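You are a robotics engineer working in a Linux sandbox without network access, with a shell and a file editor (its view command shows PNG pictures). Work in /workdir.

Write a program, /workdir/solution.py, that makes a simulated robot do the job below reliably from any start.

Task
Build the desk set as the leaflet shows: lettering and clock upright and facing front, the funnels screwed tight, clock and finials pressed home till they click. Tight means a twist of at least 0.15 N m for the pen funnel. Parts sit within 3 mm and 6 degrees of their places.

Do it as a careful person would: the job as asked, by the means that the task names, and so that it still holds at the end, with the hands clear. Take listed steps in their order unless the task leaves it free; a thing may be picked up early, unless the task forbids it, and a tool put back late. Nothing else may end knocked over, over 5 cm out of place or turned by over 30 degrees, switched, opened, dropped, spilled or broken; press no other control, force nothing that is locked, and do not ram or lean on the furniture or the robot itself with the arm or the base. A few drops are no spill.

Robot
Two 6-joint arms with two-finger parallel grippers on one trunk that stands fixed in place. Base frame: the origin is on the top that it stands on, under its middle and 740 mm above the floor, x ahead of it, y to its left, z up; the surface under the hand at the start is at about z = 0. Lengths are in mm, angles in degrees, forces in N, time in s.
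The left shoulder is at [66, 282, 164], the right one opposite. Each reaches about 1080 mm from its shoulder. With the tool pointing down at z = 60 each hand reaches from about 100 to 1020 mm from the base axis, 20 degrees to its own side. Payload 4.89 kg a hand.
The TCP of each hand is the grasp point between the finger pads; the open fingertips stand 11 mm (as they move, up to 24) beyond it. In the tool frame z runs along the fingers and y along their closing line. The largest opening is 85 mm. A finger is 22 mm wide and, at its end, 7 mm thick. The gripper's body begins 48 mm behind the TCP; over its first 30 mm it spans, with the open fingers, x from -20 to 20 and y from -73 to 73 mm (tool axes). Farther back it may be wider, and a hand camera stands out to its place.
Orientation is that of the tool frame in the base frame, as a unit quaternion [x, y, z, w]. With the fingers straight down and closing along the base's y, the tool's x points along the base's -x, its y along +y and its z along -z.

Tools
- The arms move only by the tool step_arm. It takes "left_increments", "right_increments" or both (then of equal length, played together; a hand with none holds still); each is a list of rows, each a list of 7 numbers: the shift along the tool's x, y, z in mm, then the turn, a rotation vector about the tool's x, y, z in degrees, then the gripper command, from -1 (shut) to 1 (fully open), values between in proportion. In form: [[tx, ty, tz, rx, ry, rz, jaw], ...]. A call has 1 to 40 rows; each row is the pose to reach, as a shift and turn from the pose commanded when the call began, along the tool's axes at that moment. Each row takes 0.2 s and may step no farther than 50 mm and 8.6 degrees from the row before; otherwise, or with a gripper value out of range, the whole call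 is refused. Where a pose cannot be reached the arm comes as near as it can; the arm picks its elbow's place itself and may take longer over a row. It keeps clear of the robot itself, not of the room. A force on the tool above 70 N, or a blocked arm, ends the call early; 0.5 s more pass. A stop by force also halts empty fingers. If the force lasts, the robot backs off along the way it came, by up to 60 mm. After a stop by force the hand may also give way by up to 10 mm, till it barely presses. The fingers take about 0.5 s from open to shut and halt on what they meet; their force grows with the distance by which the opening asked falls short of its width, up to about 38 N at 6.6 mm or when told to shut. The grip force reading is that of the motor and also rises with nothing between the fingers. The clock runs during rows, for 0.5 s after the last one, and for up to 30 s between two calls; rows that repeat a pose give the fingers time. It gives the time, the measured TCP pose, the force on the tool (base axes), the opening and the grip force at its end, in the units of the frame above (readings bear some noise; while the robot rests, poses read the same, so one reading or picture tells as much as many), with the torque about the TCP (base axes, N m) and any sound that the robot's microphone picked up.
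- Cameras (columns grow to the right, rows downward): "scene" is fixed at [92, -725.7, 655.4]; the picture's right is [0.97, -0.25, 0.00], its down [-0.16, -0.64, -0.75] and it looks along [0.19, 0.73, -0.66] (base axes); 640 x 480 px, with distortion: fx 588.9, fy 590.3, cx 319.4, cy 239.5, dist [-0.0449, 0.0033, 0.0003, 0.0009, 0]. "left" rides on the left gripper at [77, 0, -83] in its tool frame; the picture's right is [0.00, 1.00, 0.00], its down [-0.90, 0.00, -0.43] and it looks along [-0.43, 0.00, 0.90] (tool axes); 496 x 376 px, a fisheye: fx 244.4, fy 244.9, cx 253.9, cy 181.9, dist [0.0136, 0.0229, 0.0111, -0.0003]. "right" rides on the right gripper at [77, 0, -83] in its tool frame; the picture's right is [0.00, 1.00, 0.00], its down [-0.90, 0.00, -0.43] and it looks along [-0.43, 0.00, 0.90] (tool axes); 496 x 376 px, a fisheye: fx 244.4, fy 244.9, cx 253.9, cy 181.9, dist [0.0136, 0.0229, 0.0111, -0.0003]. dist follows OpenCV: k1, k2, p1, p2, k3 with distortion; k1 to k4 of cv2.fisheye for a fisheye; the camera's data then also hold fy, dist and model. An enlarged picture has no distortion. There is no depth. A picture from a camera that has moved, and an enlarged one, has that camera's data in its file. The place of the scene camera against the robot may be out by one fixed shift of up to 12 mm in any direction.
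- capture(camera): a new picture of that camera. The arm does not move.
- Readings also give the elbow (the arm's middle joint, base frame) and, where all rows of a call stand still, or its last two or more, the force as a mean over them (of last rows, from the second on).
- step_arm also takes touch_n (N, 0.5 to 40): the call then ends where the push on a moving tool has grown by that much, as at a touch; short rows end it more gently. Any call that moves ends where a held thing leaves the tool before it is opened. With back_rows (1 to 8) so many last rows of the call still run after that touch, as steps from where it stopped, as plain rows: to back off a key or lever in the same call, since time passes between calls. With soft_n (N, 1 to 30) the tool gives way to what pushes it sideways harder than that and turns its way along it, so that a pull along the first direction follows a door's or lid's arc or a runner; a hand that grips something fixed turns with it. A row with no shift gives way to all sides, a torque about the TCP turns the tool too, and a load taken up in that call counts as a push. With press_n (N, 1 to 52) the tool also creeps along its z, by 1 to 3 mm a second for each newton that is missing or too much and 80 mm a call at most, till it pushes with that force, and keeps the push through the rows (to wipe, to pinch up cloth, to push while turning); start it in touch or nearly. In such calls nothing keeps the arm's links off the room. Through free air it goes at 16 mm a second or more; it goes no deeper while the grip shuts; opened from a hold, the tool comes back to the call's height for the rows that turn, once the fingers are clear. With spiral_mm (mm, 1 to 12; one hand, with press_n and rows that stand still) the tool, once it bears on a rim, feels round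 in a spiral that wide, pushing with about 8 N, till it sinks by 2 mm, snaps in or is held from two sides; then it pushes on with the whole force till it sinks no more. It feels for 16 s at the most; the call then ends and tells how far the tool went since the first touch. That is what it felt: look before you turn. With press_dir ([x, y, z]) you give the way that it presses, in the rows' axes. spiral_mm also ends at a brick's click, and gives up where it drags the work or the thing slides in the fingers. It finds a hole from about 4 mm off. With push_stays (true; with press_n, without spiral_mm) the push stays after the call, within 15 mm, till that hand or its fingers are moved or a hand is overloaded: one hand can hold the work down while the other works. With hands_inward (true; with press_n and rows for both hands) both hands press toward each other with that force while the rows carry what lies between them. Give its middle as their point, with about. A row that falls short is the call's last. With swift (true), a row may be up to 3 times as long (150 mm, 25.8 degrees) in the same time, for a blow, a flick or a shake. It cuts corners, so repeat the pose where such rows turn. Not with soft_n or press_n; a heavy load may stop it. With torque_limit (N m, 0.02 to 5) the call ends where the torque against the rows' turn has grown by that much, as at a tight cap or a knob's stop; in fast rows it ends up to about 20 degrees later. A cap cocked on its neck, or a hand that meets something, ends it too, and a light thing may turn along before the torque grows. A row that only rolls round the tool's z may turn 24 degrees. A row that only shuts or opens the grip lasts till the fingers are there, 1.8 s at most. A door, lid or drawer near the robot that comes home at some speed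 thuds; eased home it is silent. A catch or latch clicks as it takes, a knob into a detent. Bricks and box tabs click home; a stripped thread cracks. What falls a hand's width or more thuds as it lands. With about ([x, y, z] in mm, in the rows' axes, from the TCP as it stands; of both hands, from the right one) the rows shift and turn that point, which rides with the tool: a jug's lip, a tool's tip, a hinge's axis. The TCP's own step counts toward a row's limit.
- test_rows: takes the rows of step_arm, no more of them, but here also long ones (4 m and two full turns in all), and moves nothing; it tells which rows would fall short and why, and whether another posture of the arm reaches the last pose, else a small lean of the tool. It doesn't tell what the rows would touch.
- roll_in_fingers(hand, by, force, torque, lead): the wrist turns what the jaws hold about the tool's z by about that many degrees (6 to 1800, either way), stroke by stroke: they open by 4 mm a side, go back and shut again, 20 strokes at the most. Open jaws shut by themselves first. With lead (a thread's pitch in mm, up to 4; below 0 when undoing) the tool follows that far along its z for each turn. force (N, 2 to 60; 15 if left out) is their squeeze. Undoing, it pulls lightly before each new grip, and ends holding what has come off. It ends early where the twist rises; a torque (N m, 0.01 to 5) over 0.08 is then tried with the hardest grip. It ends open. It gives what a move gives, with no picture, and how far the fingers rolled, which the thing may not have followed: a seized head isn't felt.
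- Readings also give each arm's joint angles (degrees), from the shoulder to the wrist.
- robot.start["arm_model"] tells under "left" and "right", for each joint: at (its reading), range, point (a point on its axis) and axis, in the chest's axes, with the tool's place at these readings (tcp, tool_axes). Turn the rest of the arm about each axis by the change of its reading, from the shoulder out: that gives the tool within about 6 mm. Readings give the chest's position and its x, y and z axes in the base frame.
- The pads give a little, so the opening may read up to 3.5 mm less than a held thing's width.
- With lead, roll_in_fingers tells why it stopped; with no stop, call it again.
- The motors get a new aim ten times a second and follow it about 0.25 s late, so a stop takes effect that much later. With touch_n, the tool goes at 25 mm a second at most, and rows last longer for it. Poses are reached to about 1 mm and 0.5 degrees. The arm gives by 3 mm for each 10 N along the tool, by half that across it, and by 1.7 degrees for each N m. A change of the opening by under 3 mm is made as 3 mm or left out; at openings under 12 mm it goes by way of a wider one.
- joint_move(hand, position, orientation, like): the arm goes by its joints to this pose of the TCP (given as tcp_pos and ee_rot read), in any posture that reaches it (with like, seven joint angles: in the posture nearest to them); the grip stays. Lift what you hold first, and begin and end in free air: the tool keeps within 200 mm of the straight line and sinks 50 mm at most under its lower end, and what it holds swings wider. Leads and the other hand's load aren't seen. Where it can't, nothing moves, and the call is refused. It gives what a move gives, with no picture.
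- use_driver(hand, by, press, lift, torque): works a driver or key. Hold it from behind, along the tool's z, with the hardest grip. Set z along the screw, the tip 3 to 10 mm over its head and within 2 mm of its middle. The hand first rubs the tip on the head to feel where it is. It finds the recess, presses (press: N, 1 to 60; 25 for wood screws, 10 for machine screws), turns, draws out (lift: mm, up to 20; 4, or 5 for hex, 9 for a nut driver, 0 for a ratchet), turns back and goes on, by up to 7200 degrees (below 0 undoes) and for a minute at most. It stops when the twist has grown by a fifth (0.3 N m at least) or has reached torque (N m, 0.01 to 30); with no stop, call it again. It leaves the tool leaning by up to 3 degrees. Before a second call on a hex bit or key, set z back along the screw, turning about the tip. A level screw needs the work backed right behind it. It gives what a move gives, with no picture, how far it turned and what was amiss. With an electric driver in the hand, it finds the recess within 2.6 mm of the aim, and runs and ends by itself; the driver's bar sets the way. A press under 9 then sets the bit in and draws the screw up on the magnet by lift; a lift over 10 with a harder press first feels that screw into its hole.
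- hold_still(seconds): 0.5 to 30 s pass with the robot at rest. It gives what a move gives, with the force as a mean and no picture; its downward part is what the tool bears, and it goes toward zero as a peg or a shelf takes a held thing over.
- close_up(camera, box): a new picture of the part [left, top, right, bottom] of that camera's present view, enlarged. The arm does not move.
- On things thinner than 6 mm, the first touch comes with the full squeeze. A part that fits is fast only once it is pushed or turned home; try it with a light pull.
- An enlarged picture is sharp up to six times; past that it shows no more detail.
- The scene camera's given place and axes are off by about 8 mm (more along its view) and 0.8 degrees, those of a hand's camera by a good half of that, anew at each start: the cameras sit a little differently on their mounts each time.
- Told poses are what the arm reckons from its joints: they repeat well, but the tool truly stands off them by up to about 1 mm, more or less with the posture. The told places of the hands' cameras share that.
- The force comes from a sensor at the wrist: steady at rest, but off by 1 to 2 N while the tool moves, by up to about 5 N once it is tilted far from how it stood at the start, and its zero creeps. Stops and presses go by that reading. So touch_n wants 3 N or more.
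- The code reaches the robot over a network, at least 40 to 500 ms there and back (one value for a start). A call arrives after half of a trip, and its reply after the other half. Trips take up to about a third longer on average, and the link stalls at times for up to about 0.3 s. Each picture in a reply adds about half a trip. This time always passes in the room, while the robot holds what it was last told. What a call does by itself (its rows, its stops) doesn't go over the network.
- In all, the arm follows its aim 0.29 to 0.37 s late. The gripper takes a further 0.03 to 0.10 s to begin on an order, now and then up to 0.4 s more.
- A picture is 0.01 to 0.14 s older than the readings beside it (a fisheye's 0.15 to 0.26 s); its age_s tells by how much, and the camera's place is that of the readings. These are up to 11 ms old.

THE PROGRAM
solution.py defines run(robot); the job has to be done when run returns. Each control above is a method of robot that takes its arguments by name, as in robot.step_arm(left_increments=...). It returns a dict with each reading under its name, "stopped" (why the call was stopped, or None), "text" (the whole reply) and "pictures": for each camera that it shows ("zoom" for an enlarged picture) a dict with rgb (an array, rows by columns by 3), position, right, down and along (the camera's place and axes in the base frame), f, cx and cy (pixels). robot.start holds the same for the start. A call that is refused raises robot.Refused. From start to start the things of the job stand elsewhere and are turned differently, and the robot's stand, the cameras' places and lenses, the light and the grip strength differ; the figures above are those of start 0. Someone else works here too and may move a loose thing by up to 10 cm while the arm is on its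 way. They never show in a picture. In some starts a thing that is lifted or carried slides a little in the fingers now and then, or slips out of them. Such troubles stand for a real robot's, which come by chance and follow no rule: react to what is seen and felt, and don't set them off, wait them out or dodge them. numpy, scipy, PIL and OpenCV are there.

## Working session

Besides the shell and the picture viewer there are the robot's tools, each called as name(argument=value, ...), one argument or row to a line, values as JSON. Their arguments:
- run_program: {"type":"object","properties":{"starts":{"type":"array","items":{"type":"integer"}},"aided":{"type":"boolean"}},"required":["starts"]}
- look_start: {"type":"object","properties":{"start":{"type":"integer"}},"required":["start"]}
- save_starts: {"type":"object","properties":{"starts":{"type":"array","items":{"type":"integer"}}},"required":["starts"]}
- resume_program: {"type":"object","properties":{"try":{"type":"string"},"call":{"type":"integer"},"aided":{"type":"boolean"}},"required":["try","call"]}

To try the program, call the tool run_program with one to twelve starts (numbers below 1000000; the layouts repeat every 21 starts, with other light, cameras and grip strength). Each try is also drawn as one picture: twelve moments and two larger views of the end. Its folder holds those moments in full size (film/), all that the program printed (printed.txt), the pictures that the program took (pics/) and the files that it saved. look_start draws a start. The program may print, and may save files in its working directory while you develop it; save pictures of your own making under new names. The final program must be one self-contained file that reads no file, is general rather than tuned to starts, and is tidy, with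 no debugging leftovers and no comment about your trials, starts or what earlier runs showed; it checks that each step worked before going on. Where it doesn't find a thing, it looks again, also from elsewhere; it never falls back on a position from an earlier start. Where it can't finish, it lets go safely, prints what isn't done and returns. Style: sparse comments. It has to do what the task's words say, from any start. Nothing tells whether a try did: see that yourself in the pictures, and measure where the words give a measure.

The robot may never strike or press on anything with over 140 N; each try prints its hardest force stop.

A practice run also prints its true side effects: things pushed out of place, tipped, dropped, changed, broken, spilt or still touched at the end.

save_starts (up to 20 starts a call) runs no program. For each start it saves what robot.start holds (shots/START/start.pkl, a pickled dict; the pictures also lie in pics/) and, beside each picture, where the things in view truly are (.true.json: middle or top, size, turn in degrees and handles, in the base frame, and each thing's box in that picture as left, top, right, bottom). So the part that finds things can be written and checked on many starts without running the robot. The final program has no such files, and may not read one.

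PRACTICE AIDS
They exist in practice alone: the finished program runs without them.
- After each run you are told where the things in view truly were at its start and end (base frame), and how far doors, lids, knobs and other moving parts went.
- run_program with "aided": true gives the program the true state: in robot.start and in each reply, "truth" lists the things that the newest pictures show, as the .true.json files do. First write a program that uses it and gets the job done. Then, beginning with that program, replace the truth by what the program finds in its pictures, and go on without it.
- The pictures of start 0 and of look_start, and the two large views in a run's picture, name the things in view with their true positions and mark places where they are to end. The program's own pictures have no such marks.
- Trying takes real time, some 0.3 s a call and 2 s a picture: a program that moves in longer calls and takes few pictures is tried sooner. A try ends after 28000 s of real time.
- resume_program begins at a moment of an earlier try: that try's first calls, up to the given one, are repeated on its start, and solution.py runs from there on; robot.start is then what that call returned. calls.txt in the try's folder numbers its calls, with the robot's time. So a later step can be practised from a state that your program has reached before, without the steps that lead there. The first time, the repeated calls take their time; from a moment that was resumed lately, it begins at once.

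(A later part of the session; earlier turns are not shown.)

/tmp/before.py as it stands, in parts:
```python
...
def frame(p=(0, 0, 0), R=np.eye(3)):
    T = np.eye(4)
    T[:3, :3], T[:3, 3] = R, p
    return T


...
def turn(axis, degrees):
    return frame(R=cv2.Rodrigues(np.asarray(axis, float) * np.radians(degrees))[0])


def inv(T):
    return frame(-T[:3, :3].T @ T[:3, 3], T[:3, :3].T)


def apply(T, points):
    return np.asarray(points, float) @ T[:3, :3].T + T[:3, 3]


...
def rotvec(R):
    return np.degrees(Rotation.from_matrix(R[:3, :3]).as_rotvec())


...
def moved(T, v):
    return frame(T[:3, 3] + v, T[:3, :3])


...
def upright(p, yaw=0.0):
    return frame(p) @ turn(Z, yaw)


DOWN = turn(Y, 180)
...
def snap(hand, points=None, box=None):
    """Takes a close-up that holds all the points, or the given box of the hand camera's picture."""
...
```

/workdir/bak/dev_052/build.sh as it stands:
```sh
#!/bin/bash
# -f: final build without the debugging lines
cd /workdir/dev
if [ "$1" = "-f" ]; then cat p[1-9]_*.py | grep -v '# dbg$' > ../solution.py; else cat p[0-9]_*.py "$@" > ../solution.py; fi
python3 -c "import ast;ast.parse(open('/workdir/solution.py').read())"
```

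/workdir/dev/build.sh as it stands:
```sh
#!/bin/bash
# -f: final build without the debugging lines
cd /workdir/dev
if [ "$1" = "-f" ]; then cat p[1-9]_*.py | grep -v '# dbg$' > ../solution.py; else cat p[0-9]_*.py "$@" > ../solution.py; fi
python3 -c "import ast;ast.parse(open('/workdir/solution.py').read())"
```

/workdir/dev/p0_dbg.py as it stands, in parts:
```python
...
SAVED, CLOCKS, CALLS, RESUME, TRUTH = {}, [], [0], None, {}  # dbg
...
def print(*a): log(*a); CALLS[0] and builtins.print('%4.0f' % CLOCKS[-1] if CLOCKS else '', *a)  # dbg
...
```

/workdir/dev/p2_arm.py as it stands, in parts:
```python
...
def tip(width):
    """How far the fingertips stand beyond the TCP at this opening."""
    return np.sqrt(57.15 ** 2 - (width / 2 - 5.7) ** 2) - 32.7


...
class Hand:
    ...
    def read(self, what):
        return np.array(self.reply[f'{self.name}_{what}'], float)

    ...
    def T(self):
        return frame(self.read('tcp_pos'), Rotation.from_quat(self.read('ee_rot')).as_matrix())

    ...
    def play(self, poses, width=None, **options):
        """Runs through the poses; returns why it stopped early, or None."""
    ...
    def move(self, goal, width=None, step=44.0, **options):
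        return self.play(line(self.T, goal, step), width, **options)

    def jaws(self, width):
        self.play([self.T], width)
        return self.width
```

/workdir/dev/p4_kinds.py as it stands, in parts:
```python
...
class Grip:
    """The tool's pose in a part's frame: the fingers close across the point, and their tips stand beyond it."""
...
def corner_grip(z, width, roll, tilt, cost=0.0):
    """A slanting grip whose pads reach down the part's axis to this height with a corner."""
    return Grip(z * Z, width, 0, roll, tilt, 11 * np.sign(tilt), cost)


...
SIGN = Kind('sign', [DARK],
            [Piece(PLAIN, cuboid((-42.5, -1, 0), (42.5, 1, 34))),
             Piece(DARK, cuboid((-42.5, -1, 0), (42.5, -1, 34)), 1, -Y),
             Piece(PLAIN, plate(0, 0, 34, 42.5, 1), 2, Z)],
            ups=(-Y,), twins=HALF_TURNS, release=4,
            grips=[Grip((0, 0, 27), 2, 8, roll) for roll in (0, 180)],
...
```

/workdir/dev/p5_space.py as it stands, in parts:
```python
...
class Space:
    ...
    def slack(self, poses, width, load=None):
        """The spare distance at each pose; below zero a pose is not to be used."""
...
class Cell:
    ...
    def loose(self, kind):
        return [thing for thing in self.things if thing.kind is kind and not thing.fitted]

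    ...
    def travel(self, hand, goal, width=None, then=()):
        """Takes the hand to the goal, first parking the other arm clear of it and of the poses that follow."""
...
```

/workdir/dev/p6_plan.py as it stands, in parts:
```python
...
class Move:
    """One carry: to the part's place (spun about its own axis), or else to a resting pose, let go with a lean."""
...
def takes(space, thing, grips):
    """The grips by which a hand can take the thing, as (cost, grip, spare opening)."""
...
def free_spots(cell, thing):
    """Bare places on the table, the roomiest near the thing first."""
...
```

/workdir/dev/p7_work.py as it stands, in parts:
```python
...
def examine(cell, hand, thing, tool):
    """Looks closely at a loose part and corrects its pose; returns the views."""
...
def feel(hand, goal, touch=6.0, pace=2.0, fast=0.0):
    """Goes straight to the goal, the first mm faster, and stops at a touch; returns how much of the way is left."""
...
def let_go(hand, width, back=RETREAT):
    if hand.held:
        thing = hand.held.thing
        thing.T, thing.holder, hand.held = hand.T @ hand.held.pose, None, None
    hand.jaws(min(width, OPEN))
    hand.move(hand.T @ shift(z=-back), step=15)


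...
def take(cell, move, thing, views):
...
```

```bash
cd /workdir; cat dev/p6_plan.py
```

```text
# ---------------------------------------------------------------- choosing hands and grips

class Place:
    """Where a part belongs on the base, on which earlier parts it rests, and how deep it goes in along its way."""

    def __init__(self, kind, pose, depth, hosts=(), way=-Z, sunk=TOP):
        self.kind, self.pose, self.depth, self.hosts, self.way, self.sunk = kind, pose, depth, hosts, way, sunk
        self.standoff = depth + (STANDOFF if way[2] else 8)
        self.thing = None

    def goal(self, base):
        """The part's pose as its hosts stand now."""
        if len(self.hosts) == 2:
            a, b = (apply(host.thing.T, (5, 0, 52)) for host in self.hosts)
            return upright((a + b) / 2 - self.depth * Z, np.degrees(np.arctan2(*(b - a)[1::-1])))
        if self.hosts:
            host = self.hosts[0]
            mouth = apply(inv(host.pose), self.pose[:3, 3] - self.depth * self.way)
            if self.kind.round and self.way[2]:
                return moved(base.T @ self.pose, apply(host.thing.T, mouth) - apply(base.T @ host.pose, mouth))
            return host.thing.T @ inv(host.pose) @ self.pose
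        return base.T @ self.pose


def places():
    """The leaflet's steps, in their order."""
    case = Place(CASE, shift(*CASE_AT, TOP - 10), 10)
    clock = Place(CLOCK, case.pose @ CLOCK_IN_CASE, 7.5, [case], Y)
    pillars = [Place(PILLAR, upright((*at, TOP - 12), 180 * (at[0] > 0)), 12) for at in PILLARS_AT]
    sign = Place(SIGN, shift(0, PILLARS_AT[0][1], TOP + 4), 36, pillars)
    finials = [Place(FINIAL, pillar.pose @ shift(z=52), 6, [pillar]) for pillar in pillars]
    rosettes = [Place(ROSETTE, shift(*at, TOP), STUD_TOP - TOP) for at in STUDS_AT]
    funnels = [Place(FUNNEL, shift(*at, TOP + 9), STUD_TOP - TOP - 9) for at in STUDS_AT]
    pens = [Place(PEN, funnel.pose @ shift(z=15), 45, [funnel], sunk=TOP + 69) for funnel in funnels]
    return [case, clock, *pillars, sign, *finials, *rosettes, *funnels, *pens]


class Load:
    def __init__(self, thing, pose, width, point):
        self.thing, self.pose, self.width, self.point = thing, pose, width, point
        self.down, self.unsure, self.attempts = -(thing.T @ inv(pose))[2, :3], False, 0

    def grip(self):
        grip = Grip(self.point, self.width, 0, 0)
        grip.tool = inv(self.pose)
        return grip

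    def fit_for_use(self):
        """Whether the part may be fitted as it is held: pressing and screwing want the fingers along its axis."""
        kind = self.thing.kind
        slant = angle_between(self.pose[:3, 2], -Z)
        if kind is SIGN:
            return self.thing.oriented and slant < 25
        return self.attempts < 2 and slant < {FUNNEL: 4, FINIAL: 25}.get(kind, 180)

    def beads(self):
        beads = carried(self.pose, self.thing.kind.beads)
        return np.vstack([beads, beads + (0, 0, 25, 0)]) if self.unsure else beads


class Move:
    """One carry: to the part's place (spun about its own axis), or else to a resting pose, let go with a lean."""

    def __init__(self, hand, grip, spare, spin=np.eye(4), rest=None, lean=None):
        self.hand, self.grip, self.spare, self.spin, self.rest, self.lean = hand, grip, spare, spin, rest, lean


RELEASE, STANDOFF, APPROACH, RETREAT = 9, 30, 55, 25
TOPPLES = [(30, 2), (50, 2), (62, 3), (68, 4), (70, 8)]


def shifted(poses, offsets):
    """Each pose with each of the offsets added to its position."""
    poses = np.repeat(poses[:, None], len(offsets), 1)
    poses[..., :3, 3] += offsets
    return poses


def effort(space, tools, width, spare, out, back=RETREAT, loose=False):
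    """How awkward it is to take or leave a part at each tool pose; infinite where it can't be done.

    The part goes in or out by the shift out. A loose one may also come back the way the hand went.
    """
    cost = np.full(len(tools), np.inf)
    some = np.flatnonzero(np.min([space.slack(tools, width + more) for more in range(spare, -1, -17)], 0) > 0)
    if len(some):
        backs = space.slack(tools[some, None] @ np.array([shift(z=-d) for d in (10, back / 2, back)]),
                            min(width + spare, OPEN))
        lifts = space.slack(shifted(tools[some], np.outer((0, 0.5, 1), out)), width)
        q = space.arm.joints(tools[some])
        limit = np.minimum(q - JOINT_RANGE[:, 0], JOINT_RANGE[:, 1] - q).min(1)
        strain = np.maximum(0, 14 - backs[:, -1]) + np.maximum(0, 20 - limit) / 2
        cost[some] = np.where(backs.min(1) > 0, strain + np.where(lifts.min(1) > 0, 0, 8 if loose else np.inf), np.inf)
    return cost


def way_out(thing):
    """The lift that frees a part from where it stands."""
    if thing.sunk > thing.T[2, 3]:
        return thing.T[:3, 2] * (thing.sunk - thing.T[2, 3] + STANDOFF)
    return Z * (STANDOFF + 10)


def takes(space, thing, grips):
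    """The grips by which a hand can take the thing, as (cost, grip, spare opening)."""
    best, tools = {}, {g: thing.T @ g.lean @ g.tool for g in grips}
    for width, spare in sorted({(g.width, spare) for g in grips for spare in g.spares}, reverse=True):
        some = [g for g in grips if g.width == width and spare in g.spares and g not in best and tools[g][2, 2] < -0.3]
        if some:
            costs = effort(space, np.array([tools[g] for g in some]), width, spare, way_out(thing),
                           APPROACH, not thing.seat)
            best.update({g: (cost + g.cost + 6 * (spare < g.spares[0]), g, spare)
                         for cost, g in zip(costs, some) if cost < np.inf})
    return list(best.values())


def fittings(space, place, base, grips):
    """For each grip with which a hand can fit the part: the costs and the spins about the part's axis."""
    goal, out = place.goal(base), -base.T[:3, :3] @ place.way * place.standoff
    spins = np.array([turn(Z, a) for a in ANY_ROLL] if place.kind.round and place.way[2] else [np.eye(4)])
    found, alike = {}, {}
    for grip in grips:
        roll = turn(Z, yaw_of(grip.tool @ turn(Z, 90))) if len(spins) > 1 else np.eye(4)
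        key = np.round(inv(roll) @ grip.tool, 2).tobytes().replace(np.float64(-0.0).tobytes(), np.float64(0).tobytes())
        if key not in alike:
            alike[key] = effort(space, goal @ spins @ inv(roll) @ grip.tool, grip.width, place.kind.release, out)
        if alike[key].min() < np.inf:
            found[grip] = alike[key] + 2 * (place.kind is FUNNEL) * np.isinf(alike[key]).sum(), spins @ inv(roll)
    return found


def prop_poses():
    """Poses, in the case's frame, at which shut fingers touch its back, and how far from the clock's axis they do."""
    fingers, poses, misses = finger_beads(0), [], []
    leans = [(0, 0), *itertools.product(range(-90, 91, 30), (12, 25, 40, 55))]
    for (x, z), (side, tilt), roll in itertools.product(((0, 60), (0, 80), (13, 80), (-13, 80)),
                                                        leans, range(0, 360, 45)):
        T = shift(x, 0, z) @ turn(Z, side) @ turn(X, -tilt) @ DOWN @ turn(Z, roll) @ shift(z=3 - tip(0))
        behind = carried(T, fingers)
        behind = behind[(np.abs(behind[:, 0]) < 29 + behind[:, 3]) & (behind[:, 2] < 89 + behind[:, 3])]
        x, y, z, radius = behind[np.argmin(behind[:, 1] - behind[:, 3])]
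        if abs(x) < 22:
            poses.append(moved(T, Y * (11 + radius - y)))
            misses.append(np.hypot(2 * x, z - 60))
    return np.array(poses), np.array(misses)


def props(cell, hand, case, tools):
    """For each of the hand's poses at the clock, the other hand's behind the case, as (cost, pose), best first."""
    helper = cell.other(hand)
    poses, misses = prop_poses()
    poses, back = case.T @ poses, case.T[:3, 1]
    slack = cell.space(helper, [case]).slack(shifted(poses, np.outer((0, 3), back)), 0).min(1)
    poses, slack, misses = poses[slack > 0], slack[slack > 0], misses[slack > 0]
    q = helper.arm.joints(poses)
    limit = np.minimum(q - JOINT_RANGE[:, 0], JOINT_RANGE[:, 1] - q).min(1)
    strain = np.maximum(0, 12 - slack) + np.maximum(0, 20 - limit) / 2 + 5 * (1 + poses[:, :3, 2] @ back) + misses / 5
    found, arms = [], arm_beads(helper, q, 0)
    for tool in tools:
        gaps = gap_between(arms, arm_beads(hand, hand.arm.joints(tool), 45)) - ARM_GAP if len(poses) else slack
        costs = strain + np.maximum(0, 10 - gaps) + 8 * np.maximum(0, 1 - gaps)
        found.append([(costs[k], poses[k]) for k in np.argsort(costs) if gaps[k] > -7])
    return found


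def pressings(cell, hand, place, grips):
    """As fittings, for the clock: only the grips that leave the other hand room behind the case."""
    fits = fittings(cell.space(hand, cell.loose(CLOCK)), place, cell.base, grips)
    backings = props(cell, hand, place.hosts[0].thing, [place.goal(cell.base) @ grip.tool for grip in fits])
    return {grip: (costs + found[0][0], spins)
            for (grip, (costs, spins)), found in zip(fits.items(), backings) if found}


def roomy(cell, T, limit):
    """Whether, with the base at this pose, the two hands could press the clock in with no more than so much strain."""
    trial, (case, clock, *_) = copy(cell), places()
    trial.base, case.thing = Thing(BASE, T), Thing(CASE, T @ case.pose)
    trial.things = [trial.base, case.thing] + [t for t in cell.things if t.kind not in (BASE, CASE)]
    return any(costs.min() + grip.cost < limit for hand in cell.hands
               for grip, (costs, _) in pressings(trial, hand, clock, CLOCK.grips).items())


def drags(cell):
    """Small clear moves of the base to where there is room for the clock, as (hand, tool poses in the case's socket).

    Parted fingers are stiff only across the socket, so they turn the base or shift it that way.
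    """
    base = cell.base
    blocks = cell.body() + [b for t in cell.things if base not in (t, t.seat) for b in t.blocks()]
    options = itertools.product((0, 13, -13, 23, -23, 50, -50), (0, 20, -20, 40, -40))
    for angle, way in sorted(options, key=lambda o: abs(o[0]) ** 1.2 + abs(o[1]))[1:]:
        goal = base.T @ shift(y=way) @ turn(Z, angle)
        path = np.array([base.T] + line(base.T, goal @ turn(Z, 4 * np.sign(angle)), 4, 2))
        beads = carried(path, BASE.beads)
        gaps, rear = block_gap(blocks, beads), beads[..., 0].min(1)
        if gaps.min() < min(gaps[0] - 1, 10) or rear.min() < min(rear[0], PLAN[0, 0, 0] + 20):
            continue
        holds = [(hand, path @ grip.tool) for hand in cell.hands for grip in SOCKET_GRIPS]
        costs = [effort(cell.space(hand, [base]), tools, SOCKET_WIDTH, 0, 40 * Z).max() for hand, tools in holds]
        if min(costs) < np.inf and roomy(cell, goal, 22):
            yield holds[int(np.argmin(costs))]


def free_spots(cell, thing):
    """Bare places on the table, the roomiest near the thing first."""
    spots = np.array([(x, y, 20.0, 0) for x in range(130, 520, 26) for y in range(-420, 421, 26)])
    blocks = cell.body(110) + [b for t in cell.things if t is not thing for b in t.blocks()]
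    room = block_gap(blocks, spots[:, None], 90.0) - thing.kind.radius / 2
    order = np.argsort(0.12 * np.linalg.norm(spots[:, :2] - thing.middle[:2], axis=1) - room)
    chosen = []
    for spot in spots[order][room[order] > 22, :3] * [1, 1, 0]:
        if all(np.linalg.norm(spot - other) > 45 for other in chosen):
            chosen.append(spot)
    return chosen[:14]


def ledges(cell):
    """Places at the rack's edges where the sign can lie so far out that a finger gets under it."""
    spots = [((0, -96), 180)] + [((side * 51, y), -90 * side) for side in (1, -1) for y in (-57, -20, 20)]
    return [t.T @ upright((*at, RACK_TOP), yaw) for t in cell.things if t.kind is RACK for at, yaw in spots]


def laying(kind, rest, grip):
    """The lean from a resting pose with which this grip can leave the part, or None. A disc may topple flat."""
    leans = [np.eye(4)]
    if kind in (CLOCK, ROSETTE) and rest[2, 2] > 0.999:
        side = unit(grip.tool[:3, 2] * [-1, -1, 0])
        for angle, drop in TOPPLES:
            cos, sin, _ = heading(angle)
            leans.append(moved(kind.resting(cos * Z + sin * side), drop * Z - kind.high[0] * (1 - cos) * side))
    for lean in leans:
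        tool = rest @ lean @ grip.tool
        palm, fingers = (block_gap([TABLE], carried(tool, spheres)) for spheres in (PALM, finger_beads(grip.width)))
        if tool[2, 2] < -0.3 and palm > 6.5 and fingers > 0.45:
            return lean
    return None


def plan(cell, thing, place, prefer=None):
    """The next carry that brings the thing to its place or nearer to that, with its cost; None if there is none."""
    kind = thing.kind
    spaces = {hand: cell.space(hand, [thing]) for hand in cell.hands}
    present = [thing.holder.held.grip()] if thing.holder else []
    usual = PRY_FACE_UP if kind is SIGN and thing.T[2, 2] < 0.9 else kind.grips
    grips = usual + [grip for grip in present if thing.holder.held.fit_for_use()]
    fits = {hand: pressings(cell, hand, place, grips) if kind is CLOCK else fittings(space, place, cell.base, grips)
            for hand, space in spaces.items()}

    def swing(hand, A, B):
        return np.linalg.norm((hand.arm.joints(A) - hand.arm.joints(B)) * LEVERS, axis=-1) / 150

    def dislike(hand, grip):
        return 15 * cell.tried.count((hand, grip)) + 12 * (prefer not in (None, hand))

    def ways_to_hold(hand, part, grips):
        if part.holder:
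            return [(0, grip, RELEASE) for grip in present if grip in grips and hand is part.holder]
        return takes(spaces[hand], part, [grip for grip in grips if grip not in present])

    def direct(part):
        moves = []
        for hand in cell.hands:
            for cost, grip, spare in ways_to_hold(hand, part, list(fits[hand])):
                costs, spins = fits[hand][grip]
                goals = place.goal(cell.base) @ spins @ grip.tool
                costs = costs + np.nan_to_num(swing(hand, part.T @ grip.tool, goals))
                cost += (dislike(hand, grip) * (part is thing)
                         + np.linalg.norm(part.middle - hand.arm.foot * hand.arm.mirror) / 200)
                moves.append((cost + costs.min(), Move(hand, grip, spare, spins[costs.argmin()])))
        return min(moves, key=lambda m: m[0], default=(np.inf, None))

    def turnable(part, grips):
        return min([cost for hand in cell.hands for cost, _, _ in takes(spaces[hand], part, grips)], default=np.inf)

    def onto(ledge):
        """The carries of the sign to a ledge. One that lies face down is taken there to be turned over."""
        for rest, after in ((ledge @ FACE_UP, 25 + direct(Thing(kind, ledge @ FACE_UP))[0]),
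                            (ledge @ FACE_DOWN, 150 + turnable(Thing(kind, ledge @ FACE_DOWN), PRY_FACE_DOWN))):
            after += 15 * sum(np.allclose(rest, old) for old in thing.laid)
            for hand, cost, grip, spare in holds:
                lean = tipped(FACE_UP, 5.5) if grip in PRY_FACE_UP + PRY_FACE_DOWN else np.eye(4)
                tool = rest @ lean @ grip.tool
                if tool[2, 2] < -0.3 and after < np.inf:
                    cost += effort(spaces[hand], tool[None], grip.width, grip.spares[-1], STANDOFF * Z)[0]
                    yield cost + dislike(hand, grip) + after, Move(hand, grip, spare, rest=rest, lean=lean)

    best = straight = direct(thing)
    if best[0] < (np.inf if present else 45):
        return best
    holds = [(hand, *take) for hand in cell.hands
             for take in ways_to_hold(hand, thing, kind.turning + usual + present)]
    if kind is SIGN:
        return min([best] + [way for ledge in ledges(cell) for way in onto(ledge)], key=lambda way: way[0])
    ready = next((rest for rest in kind.rests if rest[2, 2] > 0.999), kind.rests[0])
    righting = [grip for grip in kind.turning + usual if laying(kind, np.eye(4), grip) is not None]
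    for rest, last in [(ready, True)] + [(rest, False) for rest in kind.rests if rest[2, 2] < 0.1][:1]:
        lays = [(cost + dislike(hand, grip) + 30 * (1 - lean[2, 2]), hand, grip, spare, lean)
                for hand, cost, grip, spare in holds if (lean := laying(kind, rest, grip)) is not None]
        for spot in free_spots(cell, thing):
            poses, ways = np.array([upright(spot, yaw) @ rest for yaw in range(0, 360, 20)]), []
            for cost, hand, grip, spare, lean in sorted(lays, key=lambda lay: lay[0])[:6]:
                tools = poses @ lean @ grip.tool
                costs = effort(spaces[hand], tools, grip.width, RELEASE, STANDOFF * Z)
                costs += cost + np.nan_to_num(swing(hand, thing.T @ grip.tool, tools))
                ways += [(c, k, Move(hand, grip, spare, rest=poses[k], lean=lean))
                         for k, c in enumerate(costs) if c < np.inf]
            after = {}
            for cost, k, move in sorted(ways, key=lambda w: w[0]):
                fresh = k not in after and not any(np.allclose(poses[k], old) for old in thing.laid)
                if fresh and len(after) < (2 if kind.round and kind is not CLOCK and last else 9):
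                    part = Thing(kind, poses[k])
                    after[k] = 25 + direct(part)[0] if last else 75 + turnable(part, righting)
                    best = min(best, (cost + after[k], move), key=lambda b: b[0])
            if best[0] < (60 if last else 110) and best is not straight:
                break
        if best[1]:
            break
    return best
```

```bash
cd /workdir; cat > dev/x_pinch2.py <<'E'

def make_room(cell):
    thing = cell.loose(SIGN)[0]
    hand = cell.hands[0]
    views = examine(cell, hand, thing, DOWN)
    cost, grip, spare = min(takes(cell.space(hand, [thing]), thing, SIGN.grips), key=lambda t: t[0])
    take(cell, Move(hand, grip, spare), thing, views)
    R = hand.T[:3, :3]
    for spot in free_spots(cell, thing):
        pose = frame(spot + 55 * Z, R) @ turn(X, 20)
        if cell.space(hand).slack(np.array([pose, frame(spot + 24 * Z, R)]), 60).min() > 0 or cell.space(hand).slack(np.array([pose, frame(spot + 30 * Z, R)]), 85).min() > 5: break
    cell.travel(hand, pose)
    let_go(hand, 14, 30)
    cell.things.remove(thing)
    def true():
        snap(hand, box=(100, 40, 400, 340))
        t = next(t for t in TRUTH['last'] if 'sign' in t['name'])
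        return np.array(t['centre'], float), t['yaw']
    cell.travel(hand, frame(spot + 90 * Z, R), 60)
    for tilt, z, stages in TRIALS:
        at, yaw = true()
        goals = [upright(np.r_[at[:2], 0], yaw) @ (corner_grip(z, 34, roll, s * tilt) if tilt else Grip((0, 0, z), 34, 0, roll)).tool
                 for roll in (0, 180) for s in (1, -1)]
        space = cell.space(hand)
        goals = [G for G in goals if space.slack(np.array([moved(G, 5 * Z), moved(G, 60 * Z), moved(G, 60 * Z + 20 * X)]), 50).min() > 0]
        if not goals:
            print('no room', tilt); continue
        goal = min(goals, key=lambda T: np.linalg.norm(rotvec(inv(T) @ hand.T)))
        cell.travel(hand, moved(goal, 40 * Z), 43)
        hand.move(moved(goal, 12 * Z), 43)
        F0 = hand.read('force')[2]
        feel(hand, goal, 12)
        low = min(apply(hand.T, (x, 0, tip(34)))[2] for x in (11, -11))
        F1 = hand.read('force')[2] - F0
        for w in stages: hand.jaws(w)
        w, g, F = hand.width, hand.read('grasp_force'), hand.read('force')[2] - F0
        why = hand.move(moved(goal, 25 * Z), step=5)
        why = why or hand.play([moved(goal, 60 * Z + 20 * X) @ turn(Z, 10), moved(goal, 60 * Z - 20 * Y), moved(goal, 60 * Z)])
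        at2, _ = true()
        print('tilt', tilt, 'z', z, stages, 'low %.2f F1 %.1f width %.1f grip %.1f F %.1f' % (low, F1, w, g, F), 'then', hand.width, at2[2], why and why[:16])
        if at2[2] > 10:
            hand.move(moved(goal, 1.5 * Z), step=10)
        hand.jaws(50)
        hand.move(moved(goal, 70 * Z))
    raise SystemExit
TRIALS = [(t, z, s) for t in (0, 25, 45, 55) for s in ((0,), (30,)) for z in (0.8, 0.3, -0.2, -1.0)]
E
dev/build.sh x_pinch2.py; grep -n "^def feel" -A22 dev/p7_work.py; grep -n "^def take" -A50 dev/p7_work.py
```

```text
201:def feel(hand, goal, touch=6.0, pace=2.0, fast=0.0):
202-    """Goes straight to the goal, the first mm faster, and stops at a touch; returns how much of the way is left."""
203-    way = goal[:3, 3] - hand.T[:3, 3]
204-    fast = np.clip(fast, 0, np.linalg.norm(way) - pace)
205-    middle = moved(goal, unit(way) * fast - way)
206-    hand.play((line(hand.T, middle, 5.0, 2) if fast > 0 else []) + line(middle, goal, pace, 2), touch_n=touch)
207-    log('  feel', (hand.reply['stopped'] or '')[:18], 'left %.2f' % short_of(hand, goal, unit(way)), 'off', untwist(inv(goal) @ hand.T), 'F', hand.read('force'), hand.sounds)  # dbg
208-    return short_of(hand, goal, unit(way))
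209-
210-
211-def let_go(hand, width, back=RETREAT):
212-    if hand.held:
213-        thing = hand.held.thing
214-        thing.T, thing.holder, hand.held = hand.T @ hand.held.pose, None, None
215-    hand.jaws(min(width, OPEN))
216-    hand.move(hand.T @ shift(z=-back), step=15)
217-
218-
219-def between_fingers(kind, grip):
220-    """How far the part reaches into the gripper, from the fingertips."""
221-    points = apply(inv(grip.tool), np.vstack([kind.points, kind.beads[:, :3]]))
222-    return tip(grip.width) - min(points[np.abs(points[:, 0]) < 13, 2], default=0)
223-
225:def take(cell, move, thing, views):
226-    hand, grip, kind = move.hand, move.grip, thing.kind
227-    inside = between_fingers(kind, grip)
228-    back = max(inside + 15, 40)
229-    cell.tried.append((hand, grip))
230-    goal = thing.T @ grip.lean @ grip.tool
231-    cell.travel(hand, goal @ shift(z=-back), grip.width + move.spare, [goal])
232-    views = views + [snap(hand, extent(thing, 6))]
233-    keep(views[-1], f'{kind.name} pre', [thing])  # dbg
234-    if fit(thing, views[-1:], leeway(thing, thing.settled), cell.things, FINE)[1] < (0.2 if kind is SIGN else 0.35):
235-        raise Lost(f'the {kind.name} has moved')
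236-    before = thing.T  # dbg
237-    thing.T = fit(thing, views, leeway(thing, thing.settled), cell.things, FINE)[0]
238-    log('  pre-grasp', untwist(inv(before) @ thing.T))  # dbg
239-    goal, lift = thing.T @ grip.lean @ grip.tool, way_out(thing)
240-    cramped = cell.space(hand, [thing]).slack(shifted(goal[None], np.outer((0.5, 1), lift)), grip.width).min() < 2
241-    outs = [lift] if thing.seat else [lift, 3 * Z - np.linalg.norm(lift) * goal[:3, 2]][int(cramped):]
242-    out = next((out for out in outs if hand.reaches(goal, moved(goal, out))), None)
243-    if out is None:
244-        raise Trouble(f'the {hand.name} arm can\'t take the {kind.name} that way')
245-    # The edges of the lying sign are so low that the fingertips have to brush the ground.
246-    goal = moved(goal, -Z * (kind is SIGN and grip.width > 2))
247-    hand.move(goal @ shift(z=-inside - 4), step=15)
248-    if feel(hand, goal, fast=inside - 2) > 1.5:
249-        hand.move(goal @ shift(z=-back), step=15)
250-        raise Trouble(f'a finger met something at the {kind.name}')
251-    if kind is SIGN:
252-        cell.mirages.append(copy(thing))
253-    width = hand.jaws(0)
254-    log('  width', width, hand.read('grasp_force'), 'F', hand.read('force'))  # dbg
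255-    pose = squared(inv(hand.T) @ thing.T @ grip.lean, grip)
256-    closed = max(grip.width - 4.5, EMPTY) < width < grip.width + 2.5
257-    if not closed or hand.move(moved(hand.T, out), step=5, touch_n=9) or hand.width < EMPTY:
258-        log('  not taken', hand.reply['stopped'], hand.width)  # dbg
259-        let_go(hand, grip.width + move.spare, back)
260-        raise (Lost if kind is SIGN else Trouble)(f'the {kind.name} did not come with the fingers')
261-    hand.held, thing.holder = Load(thing, pose, grip.width, grip.point), hand
262-    thing.sunk, thing.seat = -50.0, None
263-
264-
265-def squared(pose, grip):
266-    """The part's pose in the hand once the pads have centred it and turned it parallel to them."""
267-    error = untwist(pose @ grip.tool)
268-    return twist(error * [1, 0, 1, 0, 1, 0]) @ inv(grip.tool)
269-
270-
271-def check_load(hand, view):
272-    """Corrects the pose of the held part. Only if that fits clearly better is it taken to have slid down or swung."""
273-    load, kind = hand.held, hand.held.thing.kind
274-    thing, across, before = load.thing, view.tool[:3, 1], view.tool @ load.pose
275-    pads = frame(apply(before, load.point))
```

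run_program(
  starts=[69],
  aided=true,
)

```text
start 69: the program ran to its end; ended at 478 s after 279 calls; force stops 0; side effects: none; picture: runs/055_start69/film.png
truly, at the start (base frame, mm): marble base middle [275.0, -20.0, 20.0], turned -90.0 degrees; brass rosette middle [155.0, -130.0, 5.0], turned 92.0 degrees; desk pen middle [401.0, 274.0, 81.0], turned -73.0 degrees; slotted pillar middle [257.0, 233.0, 51.0], turned -73.0 degrees; brass rosette middle [392.0, -376.0, 5.0], turned 126.0 degrees; desk pen middle [418.0, 223.0, 81.0], turned -73.0 degrees; slotted pillar middle [273.0, 179.0, 51.0], turned -163.0 degrees; engraved sign middle [336.0, 227.0, 41.0], turned -73.0 degrees; clock case middle [420.0, -10.0, 11.0], turned 101.0 degrees; pen funnel middle [418.0, -219.0, 42.0], turned -86.0 degrees; ball finial middle [294.0, -235.0, 20.0], turned 37.0 degrees; pen funnel middle [422.0, -275.0, 42.0], turned -86.0 degrees; ball finial middle [282.0, -284.0, 25.0], turned -86.0 degrees; clock insert middle [139.0, -38.0, 9.0], turned 92.0 degrees; desk set leaflet middle [613.0, -106.0, 133.0], turned -86.0 degrees; trim board middle [350.0, -251.0, 11.0], turned -86.0 degrees
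truly, at the end (base frame, mm): marble base middle [275.0, -20.0, 20.0], turned -90.0 degrees; brass rosette middle [155.0, -130.0, 5.0], turned 92.0 degrees; desk pen middle [401.0, 274.0, 81.0], turned -73.0 degrees; slotted pillar middle [257.0, 233.0, 51.0], turned -73.0 degrees; brass rosette middle [392.0, -376.0, 5.0], turned 126.0 degrees; desk pen middle [418.0, 223.0, 81.0], turned -73.0 degrees; slotted pillar middle [273.0, 179.0, 51.0], turned -163.0 degrees; engraved sign middle [570.0, 418.0, 1.0], turned -76.0 degrees; clock case middle [420.0, -10.0, 11.0], turned 101.0 degrees; pen funnel middle [418.0, -219.0, 42.0], turned -86.0 degrees; ball finial middle [294.0, -235.0, 20.0], turned 37.0 degrees; pen funnel middle [422.0, -275.0, 42.0], turned -86.0 degrees; ball finial middle [282.0, -284.0, 25.0], turned -86.0 degrees; clock insert middle [139.0, -38.0, 9.0], turned 92.0 degrees; desk set rack middle [336.0, 227.0, 18.0], turned -73.0 degrees; pen barrel middle [279.0, -469.0, 49.0], turned -90.0 degrees
 188 tilt 0 z 0.8 (0,) low 0.74 F1 -0.8 width 0.0 grip 32.3 F 3.7 then 0.0 1.0 None
 200 tilt 0 z 0.3 (0,) low -0.34 F1 0.2 width 0.0 grip 30.1 F 5.4 then 0.0 1.0 stopped in row 4
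 213 tilt 0 z -0.2 (0,) low -0.99 F1 0.1 width 0.0 grip 30.1 F 7.5 then 0.0 1.0 stopped in row 4
 226 tilt 0 z -1.0 (0,) low -0.55 F1 -1.0 width 0.0 grip 29.9 F 6.2 then 0.0 1.0 stopped in row 4
 241 tilt 0 z 0.8 (30,) low 0.96 F1 -0.6 width 30.2 grip 0.1 F 1.6 then 30.2 1.0 None
 257 tilt 0 z 0.3 (30,) low 0.08 F1 0.5 width 29.5 grip 0.1 F 4.9 then 29.5 1.0 None
 272 tilt 0 z -0.2 (30,) low -0.27 F1 0.1 width 29.5 grip 0.0 F 3.6 then 29.5 1.0 None
 287 tilt 0 z -1.0 (30,) low -0.94 F1 -0.4 width 29.9 grip 0.2 F 6.6 then 29.5 1.0 None
 300 tilt 25 z 0.8 (0,) low 1.51 F1 0.0 width 0.0 grip 29.7 F 2.6 then 0.0 1.0 stopped in row 3
 312 tilt 25 z 0.3 (0,) low 0.72 F1 0.3 width 0.0 grip 5.7 F 5.1 then 0.0 1.0 stopped in row 3
 327 tilt 25 z -0.2 (0,) low 0.12 F1 -0.7 width 33.5 grip 39.6 F -0.5 then 33.5 61.0 None
 345 tilt 25 z -1.0 (0,) low -0.39 F1 1.0 width 33.8 grip 39.3 F 3.1 then 33.8 60.0 None
 363 tilt 25 z 0.8 (30,) low 0.11 F1 -0.7 width 32.8 grip 17.0 F -0.5 then 32.8 61.0 None
 381 tilt 25 z 0.3 (30,) low 0.02 F1 0.3 width 33.5 grip 19.1 F 0.6 then 33.5 61.0 None
 399 tilt 25 z -0.2 (30,) low 0.01 F1 0.9 width 33.8 grip 18.9 F 1.1 then 33.8 61.0 None
 416 tilt 25 z -1.0 (30,) low -0.89 F1 0.5 width 33.8 grip 19.1 F 2.8 then 33.8 60.0 None
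 438 tilt 45 z 0.8 (0,) low 0.07 F1 0.2 width 33.8 grip 39.6 F -0.2 then 33.8 61.0 None
 456 tilt 45 z 0.3 (0,) low -0.18 F1 -1.2 width 33.8 grip 39.4 F -0.2 then 33.8 62.0 None
 470 tilt 45 z -0.2 (0,) low 0.26 F1 0.4 width 0.0 grip 29.6 F 6.3 then 0.0 1.0 stopped in row 4
 474 no room 45
 474 no room 45
 474 no room 45
 474 no room 45
 474 no room 45
 474 no room 55
 474 no room 55
 474 no room 55
 474 no room 55
 474 no room 55
 474 no room 55
 474 no room 55
 474 no room 55
```

```bash
cd /workdir; python3 - <<'E'
from PIL import Image
import glob
fs=sorted(glob.glob('runs/055_start69/pics/*_zoom.png'))
print(len(fs), [f[-12:-9] for f in fs])
fs=fs[-12:]
W=330
im=Image.new('RGB',(W*4,W*3))
for i,f in enumerate(fs):
    im.paste(Image.open(f).resize((W,W)),(W*(i%4),W*(i//4)))
im.save('/tmp/o.png')
E
tail -30 runs/055_start69/log.txt | cut -c1-220
```

```text
84 ['006', '007', '008', '011', '012', '013', '015', '016', '017', '021', '022', '023', '026', '027', '028', '030', '031', '032', '039', '042', '044', '047', '051', '053', '057', '060', '062', '065', '069', '071', '075', '077', '080', '092', '100', '103', '110', '113', '120', '123', '130', '133', '141', '144', '152', '155', '163', '166', '174', '177', '184', '187', '194', '197', '205', '209', '217', '221', '229', '233', '240', '245', '252', '257', '264', '268', '276', '280', '288', '292', '298', '301', '302', '303', '305', '306', '307', '308', '309', '310', '311', '312', '313', '314']
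 327 tilt 25 z -0.2 (0,) low 0.12 F1 -0.7 width 33.5 grip 39.6 F -0.5 then 33.5 61.0 None
 339   feel  left 0.62 off [ 0.35 -0.46 -0.52 -0.18 -0.12  0.24] F [ 1.7 -0.9  0.5] 
 345 tilt 25 z -1.0 (0,) low -0.39 F1 1.0 width 33.8 grip 39.3 F 3.1 then 33.8 60.0 None
 356   feel  left -0.70 off [ 0.04 -0.3   0.78 -0.44  0.26  0.09] F [ 1.9 -1.2  0. ] 
 363 tilt 25 z 0.8 (30,) low 0.11 F1 -0.7 width 32.8 grip 17.0 F -0.5 then 32.8 61.0 None
 374   feel  left -0.29 off [-0.75 -0.15 -0.04  0.19 -0.37 -0.01] F [ 1.2 -0.7 -0.1] 
 381 tilt 25 z 0.3 (30,) low 0.02 F1 0.3 width 33.5 grip 19.1 F 0.6 then 33.5 61.0 None
 392   feel  left 0.21 off [-0.01  0.   -0.24 -0.12  0.24 -0.18] F [ 1.4 -1.   0.5] 
 399 tilt 25 z -0.2 (30,) low 0.01 F1 0.9 width 33.8 grip 18.9 F 1.1 then 33.8 61.0 None
 410   feel  left 0.11 off [ 0.41  0.02  0.06 -0.44 -0.05  0.26] F [ 1.3 -0.3  0.6] 
 416 tilt 25 z -1.0 (30,) low -0.89 F1 0.5 width 33.8 grip 19.1 F 2.8 then 33.8 60.0 None
 431   feel  left -0.76 off [ 0.81 -0.1   0.27 -0.1  -0.25 -0.31] F [-3.6  0.3 -2.7] 
 438 tilt 45 z 0.8 (0,) low 0.07 F1 0.2 width 33.8 grip 39.6 F -0.2 then 33.8 61.0 None
 449   feel  left -0.48 off [0.39 0.59 0.28 0.25 0.09 0.16] F [-3.1  0.2 -3.4] 
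 456 tilt 45 z 0.3 (0,) low -0.18 F1 -1.2 width 33.8 grip 39.4 F -0.2 then 33.8 62.0 None
 467   feel  left 0.41 off [-0.67  0.05  0.06  0.35 -0.19  0.1 ] F [-3.2 -0.4 -3.2] 
 470 tilt 45 z -0.2 (0,) low 0.26 F1 0.4 width 0.0 grip 29.6 F 6.3 then 0.0 1.0 stopped in row 4
 474 no room 45
 474 no room 45
 474 no room 45
 474 no room 45
 474 no room 45
 474 no room 55
 474 no room 55
 474 no room 55
 474 no room 55
 474 no room 55
 474 no room 55
 474 no room 55
 474 no room 55
```

View /tmp/o.png

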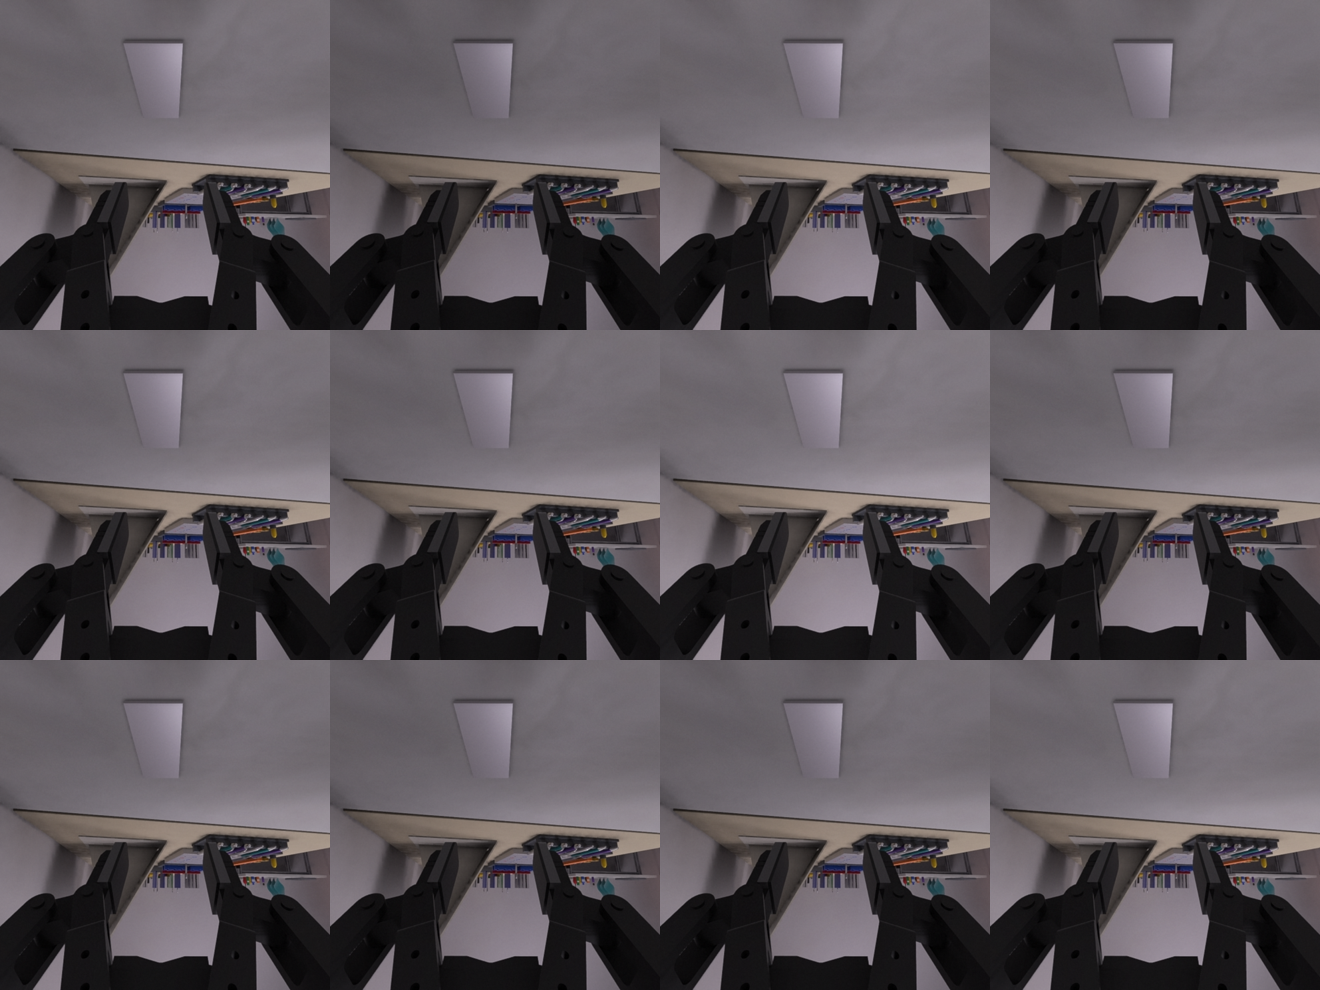

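```bash
cd /workdir; python3 - <<'E'
from PIL import Image
import glob
fs=['runs/055_start69/pics/%03d_zoom.png'%n for n in (205,209,217,221,229,240,252,264,276,280,288,292)]
W=330
im=Image.new('RGB',(W*4,W*3))
for i,f in enumerate(fs):
    im.paste(Image.open(f).resize((W,W)),(W*(i%4),W*(i//4)))
im.save('/tmp/o.png')
E
```

```text
(no output)
```

View /tmp/o.png

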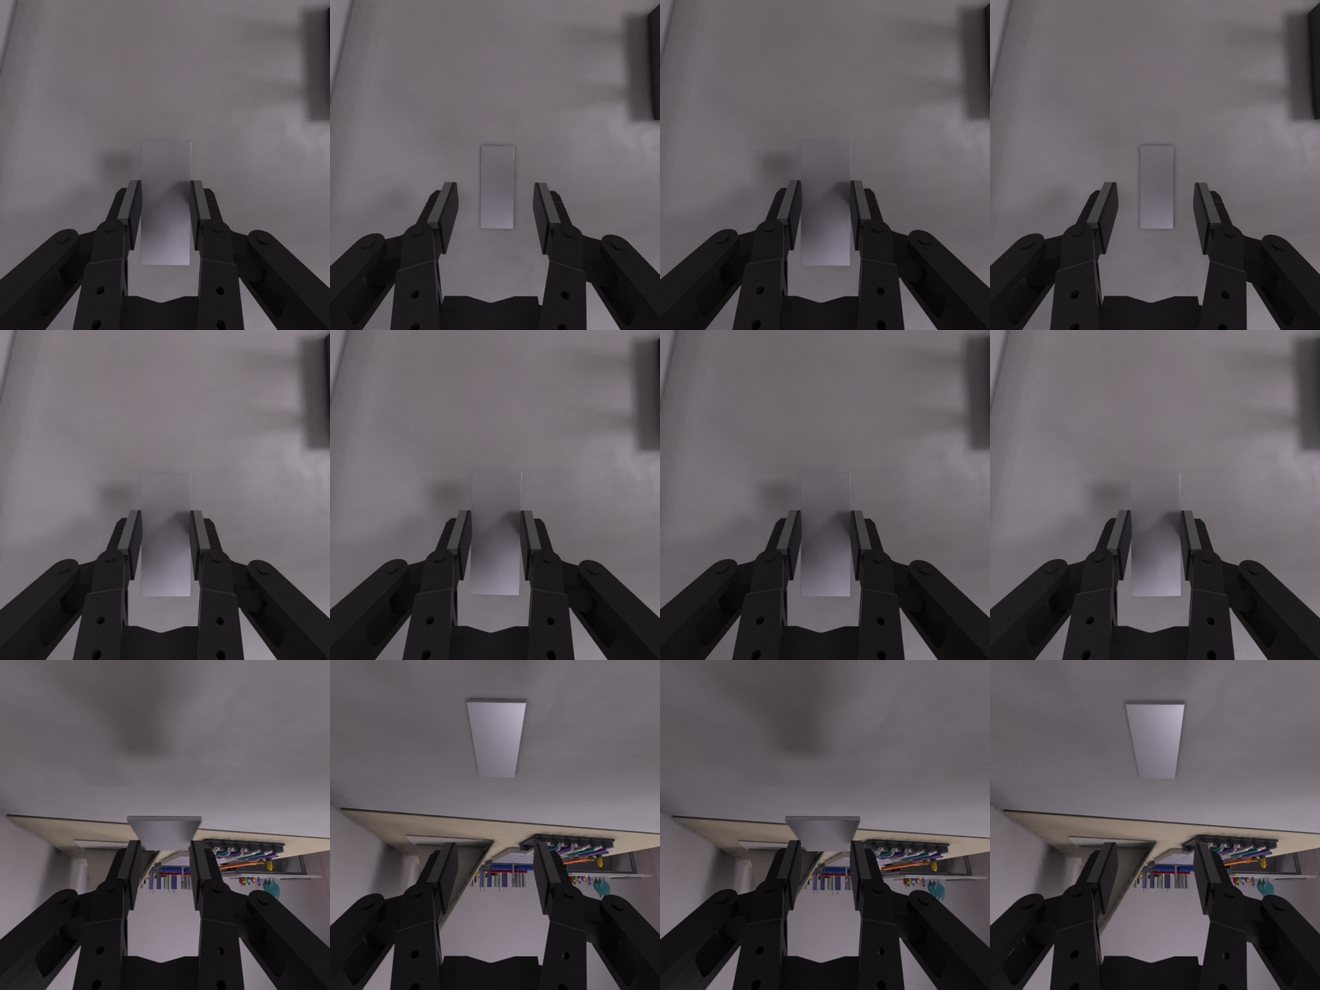

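```bash
cd /workdir
sed -i 's/^TRIALS = .*/TRIALS = [(t, z, (0,)) for _ in range(2) for t in (25, 35, 15) for z in (-0.5, -1.2, -2.0, -3.0)]/' dev/x_pinch2.py; sed -i "s/print('tilt', tilt, 'z', z, stages,/print('tilt', tilt, 'z', z, at[:2],/" dev/x_pinch2.py; dev/build.sh x_pinch2.py
```

```text
(no output)
```

run_program(
  starts=[73],
  aided=true,
)

```text
start 73: the program ran to its end; ended at 519 s after 300 calls; force stops 1, the hardest at 70 N; side effects: none; picture: runs/056_start73/film.png
truly, at the start (base frame, mm): marble base middle [217.0, -59.0, 20.0], turned -98.0 degrees; brass rosette middle [328.0, -125.0, 5.0], turned 180.0 degrees; desk pen middle [403.0, 231.0, 81.0], turned -74.0 degrees; slotted pillar middle [258.0, 193.0, 51.0], turned -74.0 degrees; brass rosette middle [478.0, -356.0, 5.0], turned 166.0 degrees; desk pen middle [419.0, 179.0, 81.0], turned -74.0 degrees; slotted pillar middle [273.0, 139.0, 51.0], turned -164.0 degrees; engraved sign middle [338.0, 186.0, 41.0], turned -74.0 degrees; clock case middle [411.0, -191.0, 11.0], turned 80.0 degrees; pen funnel middle [362.0, -288.0, 42.0], turned -77.0 degrees; ball finial middle [205.0, -312.0, 20.0], turned 145.0 degrees; pen funnel middle [375.0, -342.0, 42.0], turned -77.0 degrees; ball finial middle [239.0, -375.0, 25.0], turned -77.0 degrees; clock insert middle [370.0, 16.0, 9.0], turned 96.0 degrees; desk set leaflet middle [616.0, -30.0, 133.0], turned -87.0 degrees; pen barrel middle [399.0, -519.0, 49.0], turned -90.0 degrees
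truly, at the end (base frame, mm): marble base middle [217.0, -59.0, 20.0], turned -98.0 degrees; brass rosette middle [328.0, -125.0, 5.0], turned 180.0 degrees; desk pen middle [403.0, 231.0, 81.0], turned -74.0 degrees; slotted pillar middle [258.0, 193.0, 51.0], turned -74.0 degrees; brass rosette middle [478.0, -356.0, 5.0], turned 166.0 degrees; desk pen middle [419.0, 179.0, 81.0], turned -74.0 degrees; slotted pillar middle [273.0, 139.0, 51.0], turned -164.0 degrees; engraved sign middle [329.0, 348.0, 1.0], turned -74.0 degrees; clock case middle [411.0, -191.0, 11.0], turned 80.0 degrees; pen funnel middle [362.0, -288.0, 42.0], turned -77.0 degrees; ball finial middle [205.0, -312.0, 20.0], turned 145.0 degrees; pen funnel middle [375.0, -342.0, 42.0], turned -77.0 degrees; ball finial middle [239.0, -375.0, 25.0], turned -77.0 degrees; clock insert middle [370.0, 16.0, 9.0], turned 96.0 degrees; desk set rack middle [338.0, 186.0, 18.0], turned -74.0 degrees; pen barrel middle [279.0, -519.0, 49.0], turned -90.0 degrees
 178 tilt 25 z -0.5 [314. 335.] low -0.78 F1 -0.2 width 34.0 grip 30.6 F 1.7 then 34.0 61.0 None
 195 tilt 25 z -1.2 [315. 336.] low -1.19 F1 0.2 width 34.0 grip 30.9 F 3.7 then 33.6 59.0 None
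 213 tilt 25 z -2.0 [316. 336.] low -1.58 F1 0.2 width 34.0 grip 31.0 F 5.6 then 34.0 60.0 None
 230 tilt 25 z -3.0 [317. 336.] low -1.79 F1 3.4 width 34.0 grip 29.6 F 6.8 then 34.0 59.0 None
 249 tilt 35 z -0.5 [318. 337.] low -0.50 F1 0.2 width 34.0 grip 30.6 F 0.6 then 34.0 61.0 None
 266 tilt 35 z -1.2 [319. 337.] low -0.93 F1 -0.5 width 34.0 grip 30.3 F 1.3 then 34.0 60.0 None
 284 tilt 35 z -2.0 [319. 338.] low -1.42 F1 3.8 width 34.0 grip 30.9 F 7.6 then 34.0 59.0 None
 302 tilt 35 z -3.0 [319. 339.] low -1.41 F1 4.9 width 34.0 grip 30.5 F 7.2 then 34.0 58.0 None
 320 tilt 15 z -0.5 [319. 340.] low -0.49 F1 0.0 width 34.0 grip 31.1 F 0.2 then 34.0 61.0 None
 338 tilt 15 z -1.2 [320. 340.] low -1.59 F1 -0.3 width 34.0 grip 30.5 F 3.4 then 34.0 61.0 None
 355 tilt 15 z -2.0 [321. 340.] low -1.76 F1 1.8 width 33.6 grip 30.2 F 6.9 then 34.0 59.0 None
 372 tilt 15 z -3.0 [321. 341.] low -1.76 F1 3.5 width 34.0 grip 30.8 F 7.0 then 34.0 59.0 None
 390 tilt 25 z -0.5 [322. 342.] low -0.39 F1 0.2 width 34.0 grip 30.6 F 0.4 then 34.0 61.0 None
 407 tilt 25 z -1.2 [322. 343.] low -1.38 F1 0.1 width 34.0 grip 30.7 F 3.6 then 34.0 61.0 None
 425 tilt 25 z -2.0 [323. 343.] low -1.69 F1 1.1 width 34.0 grip 30.5 F 3.9 then 34.0 60.0 None
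 443 tilt 25 z -3.0 [324. 344.] low -1.59 F1 7.1 width 34.0 grip 31.0 F 10.4 then 34.0 58.0 None
 448 no room 35
 448 no room 35
 448 no room 35
 448 no room 35
 461 tilt 15 z -0.5 [325. 346.] low -0.67 F1 0.3 width 34.0 grip 31.0 F 0.9 then 34.0 61.0 None
 479 tilt 15 z -1.2 [326. 347.] low -1.45 F1 0.2 width 34.0 grip 30.8 F 3.8 then 34.0 60.0 None
 496 tilt 15 z -2.0 [327. 348.] low -1.58 F1 1.2 width 34.0 grip 30.7 F 5.4 then 34.0 59.0 None
 513 tilt 15 z -3.0 [327. 348.] low -1.67 F1 4.3 width 34.0 grip 31.7 F 1.4 then 34.0 59.0 None
```

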